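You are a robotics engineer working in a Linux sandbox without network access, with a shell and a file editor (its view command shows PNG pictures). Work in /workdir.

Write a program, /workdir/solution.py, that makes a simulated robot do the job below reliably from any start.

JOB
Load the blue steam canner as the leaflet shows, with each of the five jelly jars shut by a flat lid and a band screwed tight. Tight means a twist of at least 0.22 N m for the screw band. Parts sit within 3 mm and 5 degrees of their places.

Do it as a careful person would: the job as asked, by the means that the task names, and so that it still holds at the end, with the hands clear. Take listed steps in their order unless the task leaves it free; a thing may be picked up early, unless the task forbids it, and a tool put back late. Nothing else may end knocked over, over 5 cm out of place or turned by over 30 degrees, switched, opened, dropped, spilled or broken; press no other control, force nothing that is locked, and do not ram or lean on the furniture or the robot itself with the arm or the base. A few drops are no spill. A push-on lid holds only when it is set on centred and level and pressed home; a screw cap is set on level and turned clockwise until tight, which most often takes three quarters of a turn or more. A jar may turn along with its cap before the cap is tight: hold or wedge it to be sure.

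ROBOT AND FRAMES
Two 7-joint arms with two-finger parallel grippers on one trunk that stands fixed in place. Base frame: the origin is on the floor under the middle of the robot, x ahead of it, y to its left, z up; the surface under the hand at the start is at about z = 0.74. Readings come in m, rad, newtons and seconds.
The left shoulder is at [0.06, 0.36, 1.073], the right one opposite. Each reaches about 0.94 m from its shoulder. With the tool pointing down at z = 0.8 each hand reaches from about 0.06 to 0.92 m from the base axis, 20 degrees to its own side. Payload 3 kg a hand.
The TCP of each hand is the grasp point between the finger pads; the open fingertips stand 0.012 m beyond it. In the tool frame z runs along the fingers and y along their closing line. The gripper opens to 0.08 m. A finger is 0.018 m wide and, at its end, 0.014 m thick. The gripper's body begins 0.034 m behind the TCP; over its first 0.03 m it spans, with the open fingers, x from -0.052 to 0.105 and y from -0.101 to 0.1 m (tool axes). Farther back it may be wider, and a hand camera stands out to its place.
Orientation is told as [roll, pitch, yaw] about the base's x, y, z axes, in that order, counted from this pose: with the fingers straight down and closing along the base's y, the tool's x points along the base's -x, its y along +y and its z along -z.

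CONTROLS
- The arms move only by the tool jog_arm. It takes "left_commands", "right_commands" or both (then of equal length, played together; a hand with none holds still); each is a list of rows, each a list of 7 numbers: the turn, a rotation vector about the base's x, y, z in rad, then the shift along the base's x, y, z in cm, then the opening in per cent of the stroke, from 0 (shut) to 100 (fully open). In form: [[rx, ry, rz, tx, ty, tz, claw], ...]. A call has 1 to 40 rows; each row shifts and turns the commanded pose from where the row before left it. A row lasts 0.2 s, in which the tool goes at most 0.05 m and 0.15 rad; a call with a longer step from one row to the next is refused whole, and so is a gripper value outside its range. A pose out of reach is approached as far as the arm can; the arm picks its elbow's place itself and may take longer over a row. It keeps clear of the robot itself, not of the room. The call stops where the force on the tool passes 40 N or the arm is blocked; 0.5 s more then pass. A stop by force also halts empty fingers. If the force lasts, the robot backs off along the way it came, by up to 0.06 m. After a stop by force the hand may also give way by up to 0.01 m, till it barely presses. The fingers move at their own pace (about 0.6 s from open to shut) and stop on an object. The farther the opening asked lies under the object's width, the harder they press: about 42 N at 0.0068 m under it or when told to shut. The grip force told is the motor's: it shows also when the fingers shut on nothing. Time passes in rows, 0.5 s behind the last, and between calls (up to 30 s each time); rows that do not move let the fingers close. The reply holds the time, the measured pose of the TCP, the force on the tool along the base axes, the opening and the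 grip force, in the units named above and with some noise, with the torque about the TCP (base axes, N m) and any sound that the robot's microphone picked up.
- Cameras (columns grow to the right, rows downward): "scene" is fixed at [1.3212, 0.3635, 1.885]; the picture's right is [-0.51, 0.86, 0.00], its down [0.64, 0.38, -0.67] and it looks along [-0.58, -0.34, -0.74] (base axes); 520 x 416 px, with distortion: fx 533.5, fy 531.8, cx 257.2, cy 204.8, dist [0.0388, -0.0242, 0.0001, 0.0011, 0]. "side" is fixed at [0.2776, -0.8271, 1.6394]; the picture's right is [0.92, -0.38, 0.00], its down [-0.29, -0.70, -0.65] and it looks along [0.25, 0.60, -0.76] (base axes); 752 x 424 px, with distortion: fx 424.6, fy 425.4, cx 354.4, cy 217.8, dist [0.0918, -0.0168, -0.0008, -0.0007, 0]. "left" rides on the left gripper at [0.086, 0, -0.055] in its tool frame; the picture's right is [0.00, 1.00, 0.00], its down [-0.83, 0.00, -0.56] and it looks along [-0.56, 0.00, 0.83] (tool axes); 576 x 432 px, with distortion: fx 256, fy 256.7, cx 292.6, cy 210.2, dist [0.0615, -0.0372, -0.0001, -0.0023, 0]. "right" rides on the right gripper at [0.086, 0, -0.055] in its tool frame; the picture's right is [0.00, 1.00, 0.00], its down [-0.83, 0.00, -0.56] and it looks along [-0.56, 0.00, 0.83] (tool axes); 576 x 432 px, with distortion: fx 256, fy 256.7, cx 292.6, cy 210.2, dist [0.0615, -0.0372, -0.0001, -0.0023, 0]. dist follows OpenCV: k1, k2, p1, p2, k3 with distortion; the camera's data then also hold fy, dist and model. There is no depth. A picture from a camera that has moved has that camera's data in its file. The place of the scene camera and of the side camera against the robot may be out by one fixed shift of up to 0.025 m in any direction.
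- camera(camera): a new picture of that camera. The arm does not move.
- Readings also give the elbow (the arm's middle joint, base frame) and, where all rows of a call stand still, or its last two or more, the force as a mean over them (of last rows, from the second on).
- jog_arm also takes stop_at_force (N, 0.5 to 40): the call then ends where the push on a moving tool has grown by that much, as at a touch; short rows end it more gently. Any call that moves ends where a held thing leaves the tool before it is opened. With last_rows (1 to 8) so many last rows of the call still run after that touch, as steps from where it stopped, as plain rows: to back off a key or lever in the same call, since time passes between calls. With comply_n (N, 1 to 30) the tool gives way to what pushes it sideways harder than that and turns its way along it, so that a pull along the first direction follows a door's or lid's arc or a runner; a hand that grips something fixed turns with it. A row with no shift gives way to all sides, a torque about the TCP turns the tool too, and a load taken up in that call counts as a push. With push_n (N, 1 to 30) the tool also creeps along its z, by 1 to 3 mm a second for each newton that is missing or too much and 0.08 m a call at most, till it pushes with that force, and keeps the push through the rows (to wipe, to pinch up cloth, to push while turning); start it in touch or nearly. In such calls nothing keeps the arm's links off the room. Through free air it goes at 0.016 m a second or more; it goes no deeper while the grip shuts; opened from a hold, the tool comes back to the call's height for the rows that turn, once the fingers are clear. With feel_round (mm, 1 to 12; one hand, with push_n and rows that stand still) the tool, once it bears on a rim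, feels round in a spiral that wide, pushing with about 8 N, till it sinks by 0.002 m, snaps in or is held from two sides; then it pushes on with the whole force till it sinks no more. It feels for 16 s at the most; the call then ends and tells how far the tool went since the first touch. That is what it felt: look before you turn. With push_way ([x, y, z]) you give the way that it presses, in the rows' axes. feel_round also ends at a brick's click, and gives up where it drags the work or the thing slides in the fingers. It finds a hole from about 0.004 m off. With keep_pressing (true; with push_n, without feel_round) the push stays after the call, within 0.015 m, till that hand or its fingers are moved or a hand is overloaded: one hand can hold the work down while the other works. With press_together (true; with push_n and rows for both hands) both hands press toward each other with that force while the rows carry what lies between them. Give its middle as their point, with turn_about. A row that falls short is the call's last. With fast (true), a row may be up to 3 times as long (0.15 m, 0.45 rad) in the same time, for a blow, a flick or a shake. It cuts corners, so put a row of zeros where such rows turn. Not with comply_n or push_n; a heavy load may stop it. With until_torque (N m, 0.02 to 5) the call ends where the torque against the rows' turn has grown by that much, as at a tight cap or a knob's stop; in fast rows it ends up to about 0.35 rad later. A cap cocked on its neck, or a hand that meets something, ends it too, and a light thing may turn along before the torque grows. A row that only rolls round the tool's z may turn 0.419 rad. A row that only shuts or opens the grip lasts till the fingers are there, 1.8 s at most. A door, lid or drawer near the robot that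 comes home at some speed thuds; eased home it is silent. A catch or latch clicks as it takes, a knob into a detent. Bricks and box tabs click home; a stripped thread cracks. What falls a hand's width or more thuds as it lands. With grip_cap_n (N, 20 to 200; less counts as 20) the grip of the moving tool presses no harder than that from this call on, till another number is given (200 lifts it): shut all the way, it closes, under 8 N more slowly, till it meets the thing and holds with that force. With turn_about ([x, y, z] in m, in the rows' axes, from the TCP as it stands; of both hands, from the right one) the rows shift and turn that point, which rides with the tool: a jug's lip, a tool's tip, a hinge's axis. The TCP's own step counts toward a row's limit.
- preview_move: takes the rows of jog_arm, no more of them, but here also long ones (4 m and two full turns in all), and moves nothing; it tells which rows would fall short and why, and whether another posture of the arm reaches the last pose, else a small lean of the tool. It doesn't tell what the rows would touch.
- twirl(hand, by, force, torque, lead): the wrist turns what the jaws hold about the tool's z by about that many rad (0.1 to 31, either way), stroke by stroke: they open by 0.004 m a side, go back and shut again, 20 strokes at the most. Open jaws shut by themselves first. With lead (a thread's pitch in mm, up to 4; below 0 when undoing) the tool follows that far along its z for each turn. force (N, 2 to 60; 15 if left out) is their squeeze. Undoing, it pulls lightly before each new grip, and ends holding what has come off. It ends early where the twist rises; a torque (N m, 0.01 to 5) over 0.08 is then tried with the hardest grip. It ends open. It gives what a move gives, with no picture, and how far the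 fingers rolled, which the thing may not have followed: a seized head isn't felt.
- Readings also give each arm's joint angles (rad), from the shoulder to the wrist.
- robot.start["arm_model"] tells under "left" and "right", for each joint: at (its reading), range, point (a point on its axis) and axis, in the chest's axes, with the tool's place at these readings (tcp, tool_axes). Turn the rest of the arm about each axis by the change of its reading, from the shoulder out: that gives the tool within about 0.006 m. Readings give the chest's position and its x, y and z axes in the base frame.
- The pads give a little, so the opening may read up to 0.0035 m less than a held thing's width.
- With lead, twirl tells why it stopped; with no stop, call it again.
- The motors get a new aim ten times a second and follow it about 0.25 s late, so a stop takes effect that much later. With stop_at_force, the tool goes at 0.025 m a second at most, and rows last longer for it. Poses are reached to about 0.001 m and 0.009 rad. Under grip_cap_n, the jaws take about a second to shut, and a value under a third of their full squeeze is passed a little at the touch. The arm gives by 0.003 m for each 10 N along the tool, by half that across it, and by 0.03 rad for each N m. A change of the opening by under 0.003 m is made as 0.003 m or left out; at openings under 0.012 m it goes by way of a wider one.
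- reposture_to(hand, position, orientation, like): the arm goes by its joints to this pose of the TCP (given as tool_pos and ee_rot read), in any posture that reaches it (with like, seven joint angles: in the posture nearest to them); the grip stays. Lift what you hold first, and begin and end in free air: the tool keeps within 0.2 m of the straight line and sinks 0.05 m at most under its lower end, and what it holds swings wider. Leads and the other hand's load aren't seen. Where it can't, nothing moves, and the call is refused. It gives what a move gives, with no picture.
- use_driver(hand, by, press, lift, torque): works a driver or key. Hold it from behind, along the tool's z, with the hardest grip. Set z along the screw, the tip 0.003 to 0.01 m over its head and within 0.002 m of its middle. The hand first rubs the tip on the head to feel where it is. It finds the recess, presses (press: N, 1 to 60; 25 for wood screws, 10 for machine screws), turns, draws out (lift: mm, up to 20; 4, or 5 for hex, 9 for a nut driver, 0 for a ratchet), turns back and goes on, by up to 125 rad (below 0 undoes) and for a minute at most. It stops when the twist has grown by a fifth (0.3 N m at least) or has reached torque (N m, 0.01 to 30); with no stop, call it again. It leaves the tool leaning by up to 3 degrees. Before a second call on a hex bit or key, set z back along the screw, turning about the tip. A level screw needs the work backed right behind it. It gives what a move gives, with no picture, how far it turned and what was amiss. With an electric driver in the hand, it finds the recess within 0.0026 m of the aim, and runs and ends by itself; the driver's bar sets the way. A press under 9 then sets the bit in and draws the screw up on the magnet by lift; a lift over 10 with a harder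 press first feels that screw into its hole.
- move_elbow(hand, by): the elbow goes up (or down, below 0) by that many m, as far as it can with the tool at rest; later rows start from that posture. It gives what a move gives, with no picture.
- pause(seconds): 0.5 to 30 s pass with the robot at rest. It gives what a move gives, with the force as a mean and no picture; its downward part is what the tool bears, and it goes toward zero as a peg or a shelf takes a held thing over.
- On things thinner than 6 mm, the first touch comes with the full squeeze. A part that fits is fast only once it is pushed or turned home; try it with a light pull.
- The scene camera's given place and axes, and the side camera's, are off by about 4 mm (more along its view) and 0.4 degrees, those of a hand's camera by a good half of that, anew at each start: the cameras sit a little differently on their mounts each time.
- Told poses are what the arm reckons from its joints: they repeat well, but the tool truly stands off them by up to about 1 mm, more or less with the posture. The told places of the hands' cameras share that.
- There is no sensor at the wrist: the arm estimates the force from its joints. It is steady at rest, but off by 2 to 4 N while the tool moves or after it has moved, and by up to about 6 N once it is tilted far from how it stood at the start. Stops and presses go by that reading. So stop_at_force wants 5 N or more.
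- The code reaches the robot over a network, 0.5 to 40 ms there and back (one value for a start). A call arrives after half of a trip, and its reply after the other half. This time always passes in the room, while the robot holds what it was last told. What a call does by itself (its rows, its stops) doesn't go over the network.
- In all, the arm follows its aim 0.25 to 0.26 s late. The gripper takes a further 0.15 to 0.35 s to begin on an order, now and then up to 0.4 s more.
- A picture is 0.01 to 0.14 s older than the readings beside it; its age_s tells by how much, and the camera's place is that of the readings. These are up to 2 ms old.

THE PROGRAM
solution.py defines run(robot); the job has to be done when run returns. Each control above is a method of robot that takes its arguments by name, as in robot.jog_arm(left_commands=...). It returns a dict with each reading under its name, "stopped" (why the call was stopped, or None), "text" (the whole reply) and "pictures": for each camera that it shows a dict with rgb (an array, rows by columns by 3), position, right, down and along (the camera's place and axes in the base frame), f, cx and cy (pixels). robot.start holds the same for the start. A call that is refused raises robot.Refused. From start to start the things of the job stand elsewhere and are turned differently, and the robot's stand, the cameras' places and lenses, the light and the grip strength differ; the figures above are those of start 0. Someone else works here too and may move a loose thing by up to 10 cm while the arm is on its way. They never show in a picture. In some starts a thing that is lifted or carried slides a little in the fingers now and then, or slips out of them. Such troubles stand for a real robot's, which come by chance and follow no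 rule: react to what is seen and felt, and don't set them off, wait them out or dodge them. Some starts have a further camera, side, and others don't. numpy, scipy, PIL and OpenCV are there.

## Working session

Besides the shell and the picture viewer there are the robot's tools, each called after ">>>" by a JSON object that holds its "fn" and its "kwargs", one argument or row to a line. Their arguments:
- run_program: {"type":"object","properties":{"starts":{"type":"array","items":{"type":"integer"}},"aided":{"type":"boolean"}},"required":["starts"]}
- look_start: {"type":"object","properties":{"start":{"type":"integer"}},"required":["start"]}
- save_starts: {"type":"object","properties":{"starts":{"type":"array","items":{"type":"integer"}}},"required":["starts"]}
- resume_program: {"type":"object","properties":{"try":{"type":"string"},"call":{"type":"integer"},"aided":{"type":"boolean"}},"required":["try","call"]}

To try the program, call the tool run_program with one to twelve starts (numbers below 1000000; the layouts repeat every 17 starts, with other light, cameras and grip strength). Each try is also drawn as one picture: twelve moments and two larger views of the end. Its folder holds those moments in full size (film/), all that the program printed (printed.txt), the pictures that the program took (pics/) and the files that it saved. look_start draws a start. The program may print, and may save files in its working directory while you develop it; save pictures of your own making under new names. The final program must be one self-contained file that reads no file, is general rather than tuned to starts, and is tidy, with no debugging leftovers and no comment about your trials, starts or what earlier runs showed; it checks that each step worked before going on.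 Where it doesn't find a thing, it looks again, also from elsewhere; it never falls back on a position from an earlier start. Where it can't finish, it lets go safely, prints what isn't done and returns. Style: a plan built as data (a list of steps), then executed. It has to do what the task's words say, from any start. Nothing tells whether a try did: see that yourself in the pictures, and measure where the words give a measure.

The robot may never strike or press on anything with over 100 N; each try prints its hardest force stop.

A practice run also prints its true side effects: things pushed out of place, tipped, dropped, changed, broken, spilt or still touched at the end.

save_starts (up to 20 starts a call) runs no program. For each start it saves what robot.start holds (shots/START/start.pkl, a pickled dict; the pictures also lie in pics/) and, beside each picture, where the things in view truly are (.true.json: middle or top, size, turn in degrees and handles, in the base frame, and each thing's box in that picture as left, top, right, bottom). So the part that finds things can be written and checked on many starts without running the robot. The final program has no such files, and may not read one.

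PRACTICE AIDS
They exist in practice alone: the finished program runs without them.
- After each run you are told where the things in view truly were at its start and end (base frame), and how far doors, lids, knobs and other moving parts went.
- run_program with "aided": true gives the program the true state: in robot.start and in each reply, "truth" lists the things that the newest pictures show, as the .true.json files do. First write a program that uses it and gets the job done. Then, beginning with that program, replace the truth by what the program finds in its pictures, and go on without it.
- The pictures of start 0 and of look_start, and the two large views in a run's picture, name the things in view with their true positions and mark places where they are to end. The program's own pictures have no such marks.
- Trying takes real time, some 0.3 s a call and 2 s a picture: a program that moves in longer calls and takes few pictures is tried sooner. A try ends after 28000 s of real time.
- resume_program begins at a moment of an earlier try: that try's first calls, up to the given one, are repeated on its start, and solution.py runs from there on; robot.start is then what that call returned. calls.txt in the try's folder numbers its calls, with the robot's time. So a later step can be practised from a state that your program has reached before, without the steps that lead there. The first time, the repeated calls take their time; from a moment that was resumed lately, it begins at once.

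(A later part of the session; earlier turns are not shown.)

```bash
cd /workdir; sed -n 420,803p dev/job.py
```

```text
        (middle, axis), part, half = found, PARTS[kind], BODIES[kind].half
        self.table[kind] = [foot for foot in self.table[kind] if apart(foot, middle) > 0.03]
        depth, flat, in_rack = part.grip - half, abs(axis[2]) > 0.6, apart(middle, self.pan) < 0.1
        point = middle + depth * axis * (np.sign(axis[2]) if flat else -1.0 * ("jar" in kind and not in_rack))
        point[2] = max(point[2], OVER_PAN * in_rack, TABLE + part.grip * flat)
        axes = self.grip_across(arm, point, axis, 0.059, lambda own: 300 * own[0] ** 2 if flat else 1 + own[0])
        self.take(arm, kind, point, axes, part.width)
        middle, axis = (middle - arm.hold.origin) @ axes, axis @ axes
        if not in_rack and (axis[2] > 0.6 or "jar" in kind and axis[0] < -0.6):
            self.hand_over(arm, kind, middle, axis, 0.0, depth, part.width)
        elif flat:
            self.set_aside(arm, kind, part.grip, 0.0)
        else:
            lean = 0.45 * np.sign(-axis[0]) if kind == "band" else np.clip(np.arctan(-axis[2] / axis[0]), -0.35, 0.6)
            self.set_aside(arm, kind, part.width / 2, lean)
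        return True

    # The rack

    def load_rack(self):
        """Set the rack in the middle of the pan."""
        arm, part = self.right, PARTS["rack"]
        if self.rack is None:
            arm = self.arm_for(self.loose("rack")[0], arm)
            self.move_pan(self.sight_round(arm, "pan", self.pan))
            seat = at(self.pan, part.seat)
            self.lower(arm, seat, self.fetch(arm, "rack", seat), 0.06, 0.034)
            self.release(arm, part.opening, 0.07)
            self.rack = seat
        self.rack = self.sight(arm, "rack", self.rack)

    def centre_rack(self):
        """Shift the rack back to the pan's middle where the work has moved it."""
        for _ in range(3):
            foot = self.sight_round(self.arm_for(self.rack, self.right), "knob", self.rack, 0.007)
            self.rack, self.jars = foot, self.jars + foot - self.rack
            if apart(self.rack, self.pan) < 0.0013:
                return
            self.turn_rack(0.0)

    def serve(self, arm, state, reach):
        """The next pocket in this state; the rack is turned first if none of them is within the reach."""
        due = np.array([one == state for one in self.pockets])

        def distances(angle):
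            return np.where(due, apart(pocket_floors(self.rack, self.rack_yaw + angle), arm.shoulder), np.inf)

        def merit(angle):
            excess = distances(angle) - (reach - 0.004)
            return (excess < 0).sum() - 0.1 * abs(angle) - 20 * max(0.0, excess.min())

        if distances(0).min() > reach:
            self.turn_rack(max(np.radians(np.arange(-180, 180, 4)), key=merit))
        return int(np.argmax(np.where(distances(0) <= max(reach, distances(0).min()), distances(0), 0)))

    def turn_rack(self, angle):
        """Turn the rack in the pan by its knob, taking its weight off the pan meanwhile."""
        arm, part = self.arm_for(self.rack, self.right), PARTS["rack"]
        count = int(abs(angle) / 1.05) + 1
        for stroke in [angle / count] * count:
            point, yaws, options = self.rack + (part.grip + 0.002) * UP, np.radians(np.arange(-180, 180, 6)), []
            for lean in np.linspace(-0.24, 0.24, 9):
                free = arm.stretch(point, attitude(yaws + stroke, lean)) < 0.704
                free &= abs(wrap(yaws - arm.easy_yaw(point)) + stroke) < 2.55
                costs = np.where(free, self.awkwardness(arm, point, yaws, lean, 0.030), np.inf)
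                options.append((costs.min(), yaws[costs.argmin()], lean))
            cost, yaw, lean = min(options)
            require(np.isfinite(cost), "the hand has no room at the rack's knob")
            foot = self.approach(arm, "knob", self.rack, attitude(yaw, lean), 0.030)
            self.grasp(arm, "knob", at(foot, point[2]), part.width)
            start, way = arm.pos, at(self.pan - arm.pos, 0).clip(-0.004, 0.004)
            poses = [(start + share * way + 0.0045 * UP, attitude(yaw + share * stroke, lean))
                     for share in np.linspace(0, 1, 16)]
            arm.follow(poses + [(start + way, poses[-1][1])], step=0.0015)
            self.rack, self.jars = at(start + way, part.seat), self.jars + at(start + way - self.rack, 0)
            self.note_turn(stroke)
            self.release(arm, 0.030, 0.08)
            self.follow_rack(arm.look(), np.linspace(-stroke, 0.1 * stroke, 45))

    def note_turn(self, angle):
        self.rack_yaw += angle
        self.jars = self.rack + (self.jars - self.rack) @ turn(angle * UP).T

    def follow_rack(self, view, angles):
        """Note by which of these angles the rack is turned from where it should be, going by the jars in it."""
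        play, turns = level_grid(np.zeros(3), 0.004, 0.001).reshape(-1, 1, 3), turn(np.outer(angles, UP))
        fits = []
        for foot, state in zip(self.jars, self.pockets):
            if state != "empty":
                kind, z = TOPS[state]
                feet = (at(self.rack, z) + turns @ at(foot - self.rack, 0) + play).reshape(-1, 3)
                fits.append((circle_fit(view, kind, feet) * coloured(view, kind, feet)).reshape(-1, len(angles)))
        fits = ndimage.gaussian_filter1d(np.max(fits, 1).mean(0), 1.0)
        require(fits.max() > 0.18, "the jars in the rack aren't clear")
        self.note_turn(angles[fits.argmax()])

    # Jars, lids and bands

    def sight_pocket(self, view, pocket):
        """The middle of a pocket's floor, going by the steam holes in view, or None."""
        yaw, dots, holes = match_holes(view, self.rack, self.rack_yaw + RACK_PLAY)
        own = holes // 7 == pocket
        if own.sum() < 3 and len(holes) < 10:
            return None
        errors = dots - rack_holes(self.rack, yaw)[holes]
        self.rack_yaw = yaw if len(holes) >= 10 else self.rack_yaw
        return pocket_floors(self.rack, yaw)[pocket] + np.median(errors[own] if own.sum() >= 3 else errors, 0)

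    def got_there(self, arm, kind, seat, within):
        """Whether a try that went wrong has left the part on its seat all the same."""
        if not self.attempt:
            return False
        self.park(self.other(arm))
        half = max(0.006, within)
        feet = (locate(self.look_at(arm, seat, roll, self.cruise), kind, seat, half) for roll in (1, -1))
        return any(foot is not None and apart(foot, seat) < within for foot in feet)

    def clear_pocket(self, arm, kind, pocket, seat):
        """Check that a pocket's floor shows; if not, take out the jar that has fallen there."""

        def floor(view):
            holes = match_holes(view, self.rack, self.rack_yaw + RACK_PLAY)[2]
            return seat if sum(holes // 7 == pocket) >= 5 else None

        if self.seek(arm, seat, floor) is None:
            require(not self.put_right(arm, kind, seat), f"the {kind} leaned in the rack and is taken out")

    def seat_jar(self, arm, kind, pocket, seat):
        """Bring a jar from the table into a pocket."""
        if not self.got_there(arm, kind, seat, 0.0035):
            if self.attempt:
                self.clear_pocket(arm, kind, pocket, seat)
            axes = self.fetch(arm, kind, seat)
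            seat = self.lower(arm, seat, axes, 0.1, 0.012, lambda view: self.sight_pocket(view, pocket))
            self.release(arm, PARTS[kind].opening)
        foot = self.sight(arm, kind, seat)
        require(apart(foot, seat) < 0.004, f"the {kind} isn't in its pocket")
        self.jars[pocket] = foot

    def load_jar(self):
        """Stand a jar in the next empty pocket."""
        pocket = self.serve(self.left, "empty", 0.835)
        self.seat_jar(self.left, "jar", pocket, pocket_floors(self.rack, self.rack_yaw)[pocket])
        self.pockets[pocket] = "jar"

    def sight_top(self, view, kind, pocket, z):
        """The point at the level z over the jar or lid in a pocket, or None."""
        foot = locate(view, kind, at(self.jars[pocket], PARTS[kind].seat), 0.01)
        if foot is None:
            return None
        self.jars[pocket] = at(foot, PARTS["jar"].seat)
        return at(foot, z)

    def load_lid(self):
        """Bring a lid over a jar until the fingertips all but touch the rim, and let it sink on."""
        arm, part = self.right, PARTS["lid"]
        pocket = self.serve(arm, "jar", 0.785)
        rim = at(self.jars[pocket], JAR_RIM + 0.0002)
        if not self.got_there(arm, "lid", at(rim, part.seat), 0.028):
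            axes = self.fetch(arm, "lid", rim)
            rim = self.lower(arm, rim, axes, 0.04, 0.0, lambda view: self.sight_top(view, "jar", pocket, rim[2]))
            self.release(arm, part.opening, 0.04)
        self.centre_lid(arm, at(rim, part.seat))
        self.pockets[pocket] = "lid"

    def centre_lid(self, arm, seat):
        """Check that a lid lies squarely on its jar; if not, push it there by closing the fingers round the neck."""
        point = seat + 0.008 * UP
        for _ in range(4):
            foot = self.sight(arm, "lid", seat, 0.026)
            if apart(foot, seat) < 0.0019:
                return
            if apart(foot, seat) > 0.011:
                self.sweep_lid(arm, foot, seat)
                foot = seat + 0.005 * unit(foot - seat)
            yaws = (bearing(foot, seat) + np.radians([[-90], [90]]) + np.linspace(-0.5, 0.5, 7)).ravel()
            axes = attitude(yaws[self.awkwardness(arm, point, yaws, 0.0, 0.06).argmin()])
            arm.opening = 0.05 + 2 * min(apart(foot, seat), 0.007)
            self.travel(arm, point + 0.02 * UP, axes)
            self.grasp(arm, "lid", point, 0.046)
            self.release(arm, 0.056, 0.045)
        require(apart(self.sight(arm, "lid", seat), seat) < 0.003, "the lid lies askew")

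    def sweep_lid(self, arm, foot, seat):
        """Straddle a lid that lies far out on its jar, feel for the rim and slide the lid in just above it."""
        point, yaws = at(foot, JAR_RIM + FINGERTIP), bearing(foot, seat) + np.radians([-90, 90])
        axes = attitude(yaws[self.awkwardness(arm, point + 0.003 * UP, yaws, 0.0, 0.06).argmin()])
        arm.opening = 0.06
        self.travel(arm, point + 0.015 * UP, axes)
        arm.align(point + 0.006 * UP, axes)
        arm.creep(point - 0.0015 * UP, step=0.0004, force=5)
        level = max(arm.pos[2], point[2] - 0.0005) + 0.0005
        arm.follow([(at(foot, level), axes), (at(seat + 0.005 * unit(seat - foot), level), axes)], step=0.002)
        self.release(arm, 0.06, 0.04)

    def wound_back(self, arm, seat):
        """The hand's attitude at a band with the wrist wound far back and the fingers clear of the next jars."""
        yaws = arm.easy_yaw(seat) + np.arange(1.7, 2.45, 0.1)
        return attitude(yaws[self.awkwardness(arm, seat + PARTS["band"].grip * UP, yaws, 0.0, 0.058).argmin()])

    def load_band(self):
        """Set a band on a jar; the hand stays on it for screwing."""
        arm, part = self.right, PARTS["band"]
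        pocket = self.serve(arm, "lid", 0.785)
        seat = at(self.jars[pocket], part.seat)
        if not self.got_there(arm, "band", seat, 0.007):
            self.fetch(arm, "band", seat)
            axes = self.wound_back(arm, seat)
            self.lower(arm, seat, axes, 0.05, 0.007, lambda view: self.sight_top(view, "lid", pocket, part.seat))
        self.pockets[pocket] = "band"

    def screw_down(self):
        """Turn the loose band down its jar's thread, as far as it goes while the jar is free to turn along."""
        if "band" not in self.pockets:
            return
        arm, part, pocket = self.right, PARTS["band"], self.pockets.index("band")
        seat = at(self.jars[pocket], part.seat)
        axes, drop = (arm.axes, arm.hold.drop) if arm.hold else (self.wound_back(arm, seat), part.grip)
        if not arm.hold:
            self.park(self.left)
            self.grasp(arm, "band", self.approach(arm, "band", seat, axes, 0.058) + drop * UP, part.width)
        arm.hold, rows = None, int((wrap(yaw_of(axes) - arm.easy_yaw(seat)) + 2.3) / 0.14)
        for stroke in range(4):
            if stroke > 1 and arm.pos[2] < seat[2] + drop - 0.004:
                break
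            if stroke:
                point = arm.pos
                arm.grip(0.058)
                arm.follow([(point + 0.016 * UP, arm.axes), (point + 0.016 * UP, axes)], step=0.008)
                self.grasp(arm, "band", point, part.width)
            arm.jog([arm.row(-0.14 * UP)] * rows, push_n=9, until_torque=0.4)
        self.pockets[pocket] = "screwed"
        self.release(arm, 0.058, 0.03)

    def tighten(self):
        """Lift a jar by its band, hold it with the other hand, twist the band tight and set the jar back."""
        self.screw_down()
        if "lifted" in self.pockets:
            pocket = self.pockets.index("lifted")
            self.seat_jar(self.right, "shut jar", pocket, self.jars[pocket].copy())
            self.pockets[pocket] = "screwed"
        arm, helper, part, pocket = self.right, self.left, PARTS["band"], self.pockets.index("screwed")
        station, back = np.array([self.pan[0] - 0.17, 0.0, 0.93]), np.array([0.0, 1.0, 0.0])
        level, across = attitude(-np.pi / 2, 1.56), attitude(np.pi / 2)
        seat = at(self.jars[pocket], PARTS["jar"].seat)
        self.park(helper)
        _, axes, _ = self.choose(arm, [seat + 0.063 * UP], seat + 0.063 * UP, 0.058, 0.0)
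        self.jars[pocket] = self.approach(arm, "shut jar", seat, axes, 0.060)
        self.grasp(arm, "band", self.jars[pocket] + 0.063 * UP, part.width)
        arm.hold, self.pockets[pocket] = Hold("shut jar", arm.pos[2] - seat[2], arm.pos, axes), "lifted"
        arm.move(arm.pos + 0.02 * UP, axes, step=0.008)
        self.travel(arm, station + 0.037 * UP, across)
        require(arm.holds(part.width), "the jar slipped out")
        helper.opening = 0.075
        helper.reach_in(station + 0.07 * back, level)
        helper.align(station + 0.04 * back, level)
        self.pockets[pocket] = "band"  # should the band have come up alone
        self.grasp(helper, "jar", station, PARTS["jar"].width)
        self.pockets[pocket] = "lifted"
        tight = self.twist(arm, station + 0.037 * UP)
        helper.grip(0.075)
        self.park(helper)
        self.lower(arm, seat, axes, 0.1, 0.012, lambda view: self.sight_pocket(view, pocket))
        self.release(arm, 0.058)
        self.jars[pocket] = self.sight(arm, "shut jar", seat)
        require(tight, "the band doesn't get tight")
        self.pockets[pocket] = "tight"

    def twist_felt(self, count):
        """The twist that each hand reads, as a mean over some readings."""
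        readings = [self.right.call("pause", seconds=0.5) for _ in range(count)]
        return np.mean([(one["right_torque"][2], -one["left_torque"][2]) for one in readings], 0)

    def twist(self, arm, point):
        """Turn the band clockwise, stroke by stroke; tells whether it has resisted well over the twist asked for."""

        def grip_anew(yaw):
            """Returns what the hands read while there is no twist between them."""
            arm.grip(0.059)
            arm.jog(arm.rows([(point, attitude(yaw + 0.05)), (point, attitude(yaw))], 0.01) + [arm.row()] * 2)
            idle = self.twist_felt(5)
            arm.grip(0.0)
            return idle

        felt = []
        for step in range(150):
            if step % 25 == 0:
                idle = grip_anew(np.pi / 2 + 0.6)
            arm.jog([arm.row(-0.025 * UP, -0.000012 * UP)] * 2)
            felt.append(np.mean(self.twist_felt(3) - idle))
            tight = max(felt) > 0.5 or sum(twist > 0.32 for twist in felt) >= 3
            if tight:
                break
        grip_anew(np.pi / 2)
        return tight

    # The dome and the thermometer

    def load_dome(self):
        """Set the dome on the pan."""
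        arm, part = self.left, PARTS["dome"]
        self.park(self.right)
        if self.dome is None:
            self.move_pan(self.sight_round(arm, "pan", self.pan), 0.005)
            seat = at(self.pan, part.seat)
            self.lower(arm, seat, self.fetch(arm, "dome", seat), 0.07, 0.012)
            self.release(arm, part.opening)
            self.dome = seat
        self.dome = self.sight(arm, "dome", self.dome)

    def spot_meter(self):
        """The arm to take the thermometer with, its dial's middle and the way that the dial faces."""
        self.survey()
        for point in self.find_glints()[:6]:
            arm = self.arm_for(point, self.right)
            found = self.inspect(arm, "thermometer", point)
            if found:
                self.table["meter"] = []
                return arm, *found
        raise Trouble("the thermometer isn't in view")

    def over_knob(self, arm, lean):
        """How awkward it is for the hand to reach the dome's knob with this lean, and the best yaw for it."""
        costs = self.awkwardness(arm, self.dome + (KNOB_TOP + 0.009) * UP, YAWS, lean, 0.052, spare=0.0)
        return costs.min(), YAWS[costs.argmin()]

    def take_by_stem(self, arm, dial, face):
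        """Take the thermometer that lies on its face and pass it to the other hand."""
        point = dial - 0.03 * face
        _, axes, _ = self.choose(arm, [point], point, 0.023, 0.63)
        self.take(arm, "thermometer", point, axes, 2 * STEM_RADIUS)
        lean = min(np.arange(0, -0.65, -0.05), key=lambda lean: self.over_knob(self.other(arm), lean)[0])
        return self.hand_over(arm, "thermometer", (dial - point) @ axes, face @ axes, lean, 0.003, 2 * DIAL_RADIUS)

    def take_by_rim(self, arm, dial, face):
        """Take the thermometer so that the hand fits over the knob; where it can't, move it to a free spot first."""
        axes = self.grip_across(arm, dial, face, 0.056, lambda own: min(99, self.over_knob(arm, upright_lean(own))[0]))
        point = dial - 0.003 * axes[:, 2]
        self.take(arm, "thermometer", point, axes, 2 * DIAL_RADIUS)
        if not np.isfinite(self.over_knob(arm, upright_lean(face @ axes))[0]):
            self.set_aside(arm, "thermometer", point[2] - TABLE, np.arcsin(-axes[2, 0]))
            raise Trouble("the thermometer lay too closely hemmed in and is moved")
        self.face_off(arm, (dial - point) @ axes, 1.3)
        return arm, (dial - point) @ axes, face @ axes

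    def load_meter(self):
        """Take the thermometer, measure how it sits in the hand and put its stem into the dome's knob."""
        if self.got_there(self.left, "dial", self.dome, 0.005):
            return
        arm, dial, face = self.spot_meter()
        arm, dial, face = (self.take_by_stem if face[2] < -0.5 else self.take_by_rim)(arm, dial, face)
        for again in range(4):
            if again:
                self.face_off(arm, dial, 1.3)
            dial, face = self.gauge(arm, "thermometer", dial, face)
            self.park(self.other(arm))
            if self.insert_meter(arm, dial, face):
                return
        raise Trouble("the stem doesn't go into the knob")

    def insert_meter(self, arm, dial, face):
        """Tells whether the stem went into the knob; if not, the hand still holds the thermometer."""
        lean = upright_lean(face)
        cost, yaw = self.over_knob(arm, lean)
        require(np.isfinite(cost), "the hand has no room at the dome's knob")
        axes = attitude(yaw, lean)
        axes = turn(np.cross(axes @ face, UP)) @ axes
        home = (KNOB_TOP + DIAL_HALF) * UP - axes @ dial
        viewing = attitude(yaw, max(lean, -0.2))
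        self.park(arm)
        self.travel(arm, arm.within_reach(self.dome + home + 0.1 * UP, viewing), viewing)
        self.dome = self.sight(arm, "dome", self.dome)
        point = self.dome + home
        self.travel(arm, arm.within_reach(point + 0.07 * UP, axes), axes)
        arm.align(point + (STEM_TIP + 0.003) * UP, axes)
        arm.creep(point - 0.002 * UP, step=0.003, force=6)
        if arm.pos[2] - point[2] > 0.01:
            arm.jog([arm.row()] * 3, push_n=8, feel_round=5, push_way=[0, 0, -1])
        require(arm.width > 0.03, "the thermometer slipped out")
        if arm.pos[2] - point[2] > 0.01:
            return False
        self.release(arm, 0.052)
        require(apart(self.sight(arm, "dial", self.dome), self.dome) < 0.006, "the thermometer isn't in the knob")
        return True
```

```bash
cd /workdir; cat dev/motion.py; cat dev/debug.py
```

```text
class Trouble(Exception):
    """A step went wrong and has to be looked at again."""


class OutOfReach(Trouble):
    """An arm fell short of a pose."""


def require(condition, trouble):
    if not condition:
        raise Trouble(trouble)


def attitude(yaw, lean=0.0):
    """Tool axes: turned by yaw, the fingers leaning by lean towards the side away from the camera."""
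    return turn(np.multiply.outer(yaw, UP)) @ turn([0, -lean, 0]) @ TOOL_DOWN


def yaw_of(axes):
    """The turn about the vertical that is left of these tool axes once they are set upright."""
    _, _, z, w = Rotation.from_matrix(axes @ TOOL_DOWN).as_quat()
    return wrap(2 * np.arctan2(z, w))


def upright_lean(axis):
    """The hand's lean at which an axis, given in the tool's axes, points up."""
    return np.arctan2(-axis[0], -axis[2])


def hand_outline(opening):
    """Points on the fingers and the gripper's body, in the tool's axes."""
    z, inner, outer = np.array(FINGER[2::-1]).T
    fingers = [(x, side * (opening / 2 + np.interp(level, z, face)), level) for level in np.linspace(z[0], z[-1], 7)
               for face in (inner, outer) for x in (-0.009, 0.0, 0.009) for side in (-1, 1)]
    body = level_grid([0, 0, -0.034], (0.03, 0.1), 0.02).reshape(-1, 3)
    mount = level_grid([0.027, 0, -0.034], (0.08, 0.03), 0.02).reshape(-1, 3)
    return np.concatenate([fingers, body, mount, mount[:4] - 0.04 * UP, mount[-4:] - 0.04 * UP])


def grip_point(kind, foot):
    """Where a part is gripped; on the lids' rail there is room to take it deeper between the fingers."""
    return foot + (0.005 if foot[2] > RAIL - 0.001 else PARTS[kind].grip) * UP


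# What a hand holds: its kind, how far under the grip its foot hangs, and the hand's pose for putting it back.
Hold = namedtuple("Hold", "kind drop origin axes")


class Arm:
    """One arm with its gripper and camera. Both arms share the robot's newest readings."""

    def __init__(self, robot, readings, name):
        self.robot, self.readings, self.name = robot, readings, name
        self.side = 1.0 if name == "left" else -1.0
        self.home = np.array([0.42, self.side * 0.42, 1.05])
        self.shoulder = np.add(readings["arm_model"][name]["point"][0], readings["chest position"])
        self.camera, self.hold, self.lobby, self.opening = Camera(), None, None, self.width

    def read(self, key):
        return np.array(self.readings[f"{self.name}_{key}"], float)

    pos = property(lambda self: self.read("tool_pos"))
    width = property(lambda self: float(self.read("width")))
    axes = property(lambda self: Rotation.from_euler("xyz", self.read("ee_rot")).as_matrix() @ TOOL_DOWN)

    def call(self, control, **arguments):
        reply = getattr(self.robot, control)(**arguments)
        self.readings.update(reply)
        return reply

    def easy_yaw(self, point):
        """The yaw at which the last joint is in the middle of its range."""
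        return bearing(point, self.shoulder) - self.side * np.pi / 4

    def stretch(self, point, axes):
        """The distance from the shoulder to the wrist."""
        fingers = axes[..., 2]
        flange = point - 0.207 * fingers - self.shoulder
        along = (flange * fingers).sum(-1, keepdims=True)
        return np.hypot(along[..., 0], np.linalg.norm(flange - along * fingers, axis=-1) - 0.088)

    def within_reach(self, point, axes):
        """The point, drawn in towards the shoulder as far as the arm needs it."""
        while self.stretch(point, axes) > 0.704 and apart(point, self.shoulder) > 0.5:
            point = point - 0.002 * heading(bearing(point, self.shoulder))
        return point

    def row(self, spin=(0, 0, 0), shift=(0, 0, 0)):
        """A row for jog_arm that keeps the opening last asked for."""
        return [*map(float, spin), *(100 * float(value) for value in shift), min(100.0, self.opening / 0.0008)]

    def path(self, poses, step):
        """The hand's pose, then poses at most a row apart through the given ones, within the last joint's range."""
        path = [(self.pos, self.axes)]
        for pose in poses:
            ends = path[-1], pose
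            yaws = [self.easy_yaw(point) + wrap(yaw_of(axes) - self.easy_yaw(point)) for point, axes in ends]
            first, last = (turn(-yaw * UP) @ axes for yaw, (_, axes) in zip(yaws, ends))
            tip, way = Rotation.from_matrix(last @ first.T).as_rotvec(), ends[1][0] - ends[0][0]
            count = int(max(np.linalg.norm(way) / step, np.hypot(yaws[1] - yaws[0], np.linalg.norm(tip)) / 0.139)) + 1
            path += [(ends[0][0] + share * way, turn(np.interp(share, (0, 1), yaws) * UP) @ turn(share * tip) @ first)
                     for share in np.arange(1, count + 1) / count]
        return path

    def rows(self, poses, step):
        path = self.path(poses, step)
        return [self.row(Rotation.from_matrix(b[1] @ a[1].T).as_rotvec(), b[0] - a[0]) for a, b in zip(path, path[1:])]

    def jog(self, rows, **options):
        """Play the rows until they are stopped or fall short; returns the last reply."""
        for first in range(0, len(rows), 40):
            reply = self.call("jog_arm", **{f"{self.name}_commands": rows[first:first + 40]}, **options)
            if reply["stopped"] or "out of reach" in reply["text"]:
                break
        return reply

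    def follow(self, poses, step=0.045):
        """Go through these poses in free air and come to rest."""
        reply = self.jog(self.rows(poses, step) + [self.row()] * 2)
        require(not reply["stopped"], f"the {self.name} arm was {reply['stopped']}")
        if "out of reach" in reply["text"]:
            raise OutOfReach(f"the {self.name} arm doesn't reach there")

    def move(self, point, axes=None, step=0.045):
        self.follow([(point, self.axes if axes is None else axes)], step)

    def align(self, point, axes):
        """Go to a pose, then take out what the arm fell short by."""
        self.move(point, axes)
        if np.linalg.norm(self.pos - point) > 0.0003:
            self.move(point, axes)
        require(np.linalg.norm(self.pos - point) < 0.003, f"the {self.name} arm doesn't reach there")

    def creep(self, point, step=0.005, force=7):
        """Go slowly towards a point until something is touched; returns the way that is left."""
        self.jog(self.rows([(point, self.axes)], step), stop_at_force=force)
        return np.linalg.norm(self.pos - point)

    def reposture(self, point, axes, posture):
        """Go to a pose by the joints, into the posture nearest to the given one."""
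        angles = Rotation.from_matrix(axes @ TOOL_DOWN).as_euler("xyz").tolist()
        reply = self.call("reposture_to", hand=self.name, position=point.tolist(), orientation=angles, like=posture)
        require(not reply["stopped"], f"the {self.name} arm was {reply['stopped']}")

    def reach_in(self, point, axes):
        """From home, lay the hand over by the joints in a lobby on its own side, then come in to the point."""
        lobby = np.array([max(point[0], 0.56), self.side * 0.26, 1.0])
        self.reposture(lobby, axes, SIDEWAYS_POSTURE)
        self.lobby = lobby
        self.follow([(point - 0.02 * axes[:, 2], axes), (point, axes)])

    def straighten(self):
        """Draw back or up, then go home by the joints, fingers down and elbow up; failing that, from elsewhere."""
        if self.lobby is not None:
            lobby, self.lobby = self.lobby, None
            self.jog(self.rows([(self.pos - 0.05 * self.axes[:, 2], self.axes), (lobby, self.axes)], 0.025))
        elif self.pos[2] < 0.97:
            self.jog(self.rows([(self.within_reach(at(self.pos, 0.99), self.axes), self.axes)], 0.03))
        for ahead, inward in ((0.2, 0.06), (0.15, 0.16), (0.0, 0.0)):
            try:
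                return self.reposture(self.home, attitude(0), EASY_POSTURE)
            except self.robot.Refused:
                self.move(self.home + (ahead, -self.side * inward, 0.0), attitude(0))

    def roll(self, angle):
        """Turn the hand about its fingers."""
        self.jog([self.row(self.axes[:, 2] * angle / 12)] * 12 + [self.row()] * 2)

    def grip(self, opening, force=200):
        self.opening = opening
        self.jog([self.row()], grip_cap_n=force)

    def holds(self, width):
        return abs(self.width - width) < 0.004

    def look(self):
        picture = self.call("camera", camera=self.name)["pictures"][self.name]
        return View(picture, self.camera, self.pos, self.axes, self.width)


# ---- dev only
import pickle, time, functools, sys
_log = open("log.txt", "w"); _S = {"n": 0, "job": None, "tag": ""}
def LOG(*a):
    j = _S["job"]; print("%6.1f" % (j.left.readings["clock"] if j else 0), *a, file=_log, flush=True)
def _f(v):
    if isinstance(v, Arm): return v.name
    if isinstance(v, np.ndarray) and v.shape == (3, 3) and abs(np.linalg.det(v) - 1) < 0.01: return "A(%.2f,%.2f)" % (yaw_of(v), np.arcsin(np.clip(-v[2, 0], -1, 1)))
    if isinstance(v, (list, tuple)): return "[" + " ".join(_f(x) for x in v) + "]"
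    if isinstance(v, np.ndarray): return str(np.round(v, 4)).replace("\n", "")
    if isinstance(v, float): return "%.4f" % v
    if callable(v) or isinstance(v, View): return "_"
    return str(v)
_N = {"pan": "pan", "rack": "rack", "knob": "rack", "jar": "jelly", "shut jar": "jelly", "lid": "sealing", "band": "band", "tight band": "band", "dome": "dome", "meter": "thermo", "thermometer": "thermo", "dial": "thermo"}
def TRUE(kind, near):
    ts = [t for t in _S["job"].left.readings.get("truth", []) if _N.get(kind, "?") in t["name"]]
    if not ts: return None
    return min(ts, key=lambda t: np.linalg.norm(np.array([*t["centre"][:2], t["foot_top_z"][0]]) - near))
def TS(kind, near):
    t = TRUE(kind, near)
    return "" if not t else "true %s z%.3f yaw %d tilt %d" % (t["centre"][:2], t["foot_top_z"][0], t["yaw"], t["tilt"])
_init = Job.__init__
def __init(self, robot): _init(self, robot); _S["job"] = self
Job.__init__ = __init
_call = Arm.call
def __call(self, control, **k):
    try: r = _call(self, control, **k); _S["n"] += 1
    except self.robot.Refused as e: LOG('   REFUSED', self.name, _f(self.pos), self.read('joint angles'), _f(np.array(k.get('position', 0.))), _f(np.array(k.get('orientation', 0.))), e); raise
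    if control == "camera":
        pic = dict(r["pictures"][self.name]); pic["rgb"] = cv2.imencode(".png", pic["rgb"])[1]
        fr = sys._getframe(); names = []
        while fr: names.append(fr.f_code.co_name); fr = fr.f_back
        tag = next((n for n in names if n in ("survey", "calibrate_camera", "approach", "lower", "sight_round", "inspect", "gauge")), "check")
        pickle.dump({"pic": pic, "truth": r.get("truth"), "mount": self.camera.mount, "wood": self.camera.wood, "hand": self.name, "hold": self.hold and tuple(self.hold),
                     "state": {a: b for a, b in self.readings.items() if a not in ("pictures", "arm_model", "truth")}}, open("c%04d_%s_%s.pkl" % (_S["n"], _S["tag"], tag), "wb"))
    elif "out of reach" in r.get("text", ""): LOG("   #%d" % _S["n"], self.name, _f(self.pos), [l for l in r["text"].split("\n") if "out of reach" in l])
    elif control == "reposture_to": LOG("   #%d" % _S["n"], self.name, "reposture", _f(self.pos.round(2)), self.read("joint angles").round(1), r["stopped"] or "")
    elif r.get("stopped") or "push_n" in k or "until_torque" in k:
        LOG("   #%d" % _S["n"], self.name, control, {a: b for a, b in k.items() if "commands" not in a}, _f(self.pos), "yaw %.2f" % yaw_of(self.axes), "F", self.read("contact_force"), "T", self.read("torque"), "w %.4f" % self.width, (r.get("stopped") or "")[:110])
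    if "sound" in r.get("text", "") or "thud" in r.get("text", "") or "crack" in r.get("text", ""): LOG("   SOUND", [l for l in r["text"].split("\n") if "sound" in l or "thud" in l or "crack" in l])
    return r
Arm.call = __call
_locate = locate
def locate(view, kind, near, half):
    foot = _locate(view, kind, near, half)
    t = TRUE(kind, near if foot is None else foot); s = ""
    if t and foot is not None: s = "err %s z%.3f tilt %d" % (((foot[:2] - t["centre"][:2]) * 1e3).round(1), t["foot_top_z"][0], t["tilt"])
    LOG("#%d locate" % _S["n"], kind, "NONE near %s %s" % (_f(near), TS(kind, near)) if foot is None else "%s moved %s fit %.2f %s" % (_f(foot[:2]), ((foot - near)[:2] * 1e3).round(1), circle_fit(view, kind, foot[None])[0], s))
    return foot
_slide = slide_of
def slide_of(view, kind, foot):
    r = _slide(view, kind, foot); t = TRUE(kind, foot)
    LOG("#%d slide" % _S["n"], kind, "%.1f" % (r * 1e3), "true %s tilt %d" % (((np.array([*t["centre"][:2], t["foot_top_z"][0]]) - foot) * 1e3).round(1), t["tilt"]) if t else ""); return r
def TM():
    t = TRUE("meter", np.zeros(3)); return "true %s tilt %d" % (t["centre"], t["tilt"]) if t else ""
_fm = find_body
def TB(kind, m):
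    t = TRUE(kind, m); return "true %s tilt %d" % (t["centre"], t["tilt"]) if t else ""
def find_body(views, kind, near, rests):
    f, d, s = _fm(views, kind, near, rests); LOG("#%d find_body" % _S["n"], kind, "%.2f" % f, _f(d - 0.0185 * s * (kind == "thermometer")), "tilt %.1f" % np.degrees(np.arccos(s[2])), TB(kind, d)); return f, d, s
def _wrap(cls, name, after=None):
    f = getattr(cls, name)
    def g(self, *a, **k):
        r = f(self, *a, **k); LOG("#%d" % _S["n"], name, _f(a) if name != "lower" else a[0].hold.kind, "->", _f(r) if r is not None else "", after(self, *a) if after else ""); return r
    setattr(cls, name, g)
for _n in ("choose", "serve", "turn_rack", "sight_pocket", "find_loose", "sight_round"): _wrap(Job, _n)
_wrap(Job, "calibrate_camera", lambda j, a: "%s %s yaw %.1f %s" % ((a.camera.mount[:3] * 1e3).round(1), np.degrees(a.camera.mount[3:]).round(2), np.degrees(j.rack_yaw), TS("rack", j.pan)))
_wrap(Job, "grasp", lambda j, a, k, p, w: "at %s w %.4f %s" % (_f(a.pos), a.width, TS(k, p - 0.02 * UP)))
_wrap(Job, "lower", lambda j, a, s, *r: "at %s left %.1f %s" % (_f(a.pos), 1e3 * (a.pos[2] - a.hold.drop - s[2]), TS(a.hold.kind, s)))
_wrap(Job, "twist", lambda j, a, s: "%s %s | %s" % (_S.pop("tw", ""), TS("band", a.pos), TS("jar", a.pos)))
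_tf = Job.twist_felt
def __tf(j, n):
    r = _tf(j, n); _S["i"] = r if n > 3 else _S["i"]; _S["tw"] = _S.get("tw", "") + (" (%.2f,%.2f)" % tuple(r) if n > 3 else " %.2f,%.2f" % tuple(r - _S["i"])); return r
Job.twist_felt = __tf
_fr = Job.follow_rack
def __fr(j, v, angles):
    y = j.rack_yaw; _fr(j, v, angles); LOG("#%d follow_rack %.0f of %.0f yaw %.0f" % (_S["n"], np.degrees(j.rack_yaw - y), np.degrees(-angles[0]), np.degrees(j.rack_yaw) % 72), TS("rack", j.pan), [(1e3 * apart(f, TRUE("jar", f)["centre"])).round(1) for f, s in zip(j.jars, j.pockets) if s != "empty" and TRUE("jar", f)])
Job.follow_rack = __fr
_g = Job.gauge
def __g(j, a, k, d0, s0):
    d, s = _g(j, a, k, d0, s0); m = a.pos + a.axes @ (d - 0.0185 * s * (k == "thermometer")); LOG("#%d gauge" % _S["n"], _f(d0), _f(s0), "->", _f(d), _f(s), _f(m), "tilt %.1f" % np.degrees(np.arccos((a.axes @ s)[2])), TB(k, m)); return d, s
Job.gauge = __g
_wrap(Job, "centre_lid", lambda j, a, s: "%s | %s" % (TS("lid", s), TS("jar", s))); _wrap(Job, "grip_across"); _wrap(Job, "set_aside", lambda j, a, *r: _f([a.hold.origin, a.hold.axes])); _wrap(Job, "insert_meter", lambda *a: TM())
_carry = carry_out
def carry_out(job, step):
    _S["tag"] = step.name.replace(" ", "-")[:8].strip("-"); t = time.process_time(); LOG("STEP #%d" % _S["n"], step.name); r = _carry(job, step); LOG("   cpu %.1f" % (time.process_time() - t)); return r
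_print = print
def print(*a, **k):
    if "file" not in k: LOG("PRINT #%d" % _S["n"], *a, _S.pop("tw", "")); _print(" ".join(str(x) for x in a)[:150])
    else: _print(*a, **k)
np.set_printoptions(suppress=True, legacy="1.25") if np.__version__ >= "2" else np.set_printoptions(suppress=True)

import glob as _glob
_carry2 = carry_out
def _save(job, step):
    d = {k: v for k, v in job.__dict__.items() if k not in ("left", "right", "views")}
    arms = {a.name: (a.camera.mount, a.camera.wood, a.hold and tuple(a.hold), a.opening) for a in (job.left, job.right)}
    pickle.dump((step.name, d, arms, job.left.readings["arm_model"]), open("state_%04d.pkl" % _S["n"], "wb"))
def carry_out(job, step):
    _save(job, step); return _carry2(job, step)
def restore(robot, folder, call):
    name, d, arms, model = pickle.load(open("/workdir/runs/%s/state_%04d.pkl" % (folder, call), "rb"))
    class R:
        start = {**robot.start, "arm_model": model}
        def __getattr__(self, k): return getattr(robot, k)
    job = Job(R()); job.__dict__.update(d); job.attempt = 0; job.__dict__.pop("missing", 0); job.table.setdefault("shut jar", []); job.misses = {k: [] for k in SHAPES}; _S["n"] = call
    for a in (job.left, job.right): a.camera.mount, a.camera.wood, h, a.opening = arms[a.name]; a.hold = h and Hold(*h)
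    return name, job
def resume(robot, folder, call, count=99):
    name, job = restore(robot, folder, call); plan = make_plan(job); i = [s.name for s in plan].index(name)
    ok = all(carry_out(job, s) for s in plan[i:i + count]); job.let_go(); print("resumed:", ok)
_run = run
def run(robot):
    try: _run(robot)
    except Exception:
        import traceback; LOG(traceback.format_exc()); _print("CRASH", traceback.format_exc()[-200:])
```

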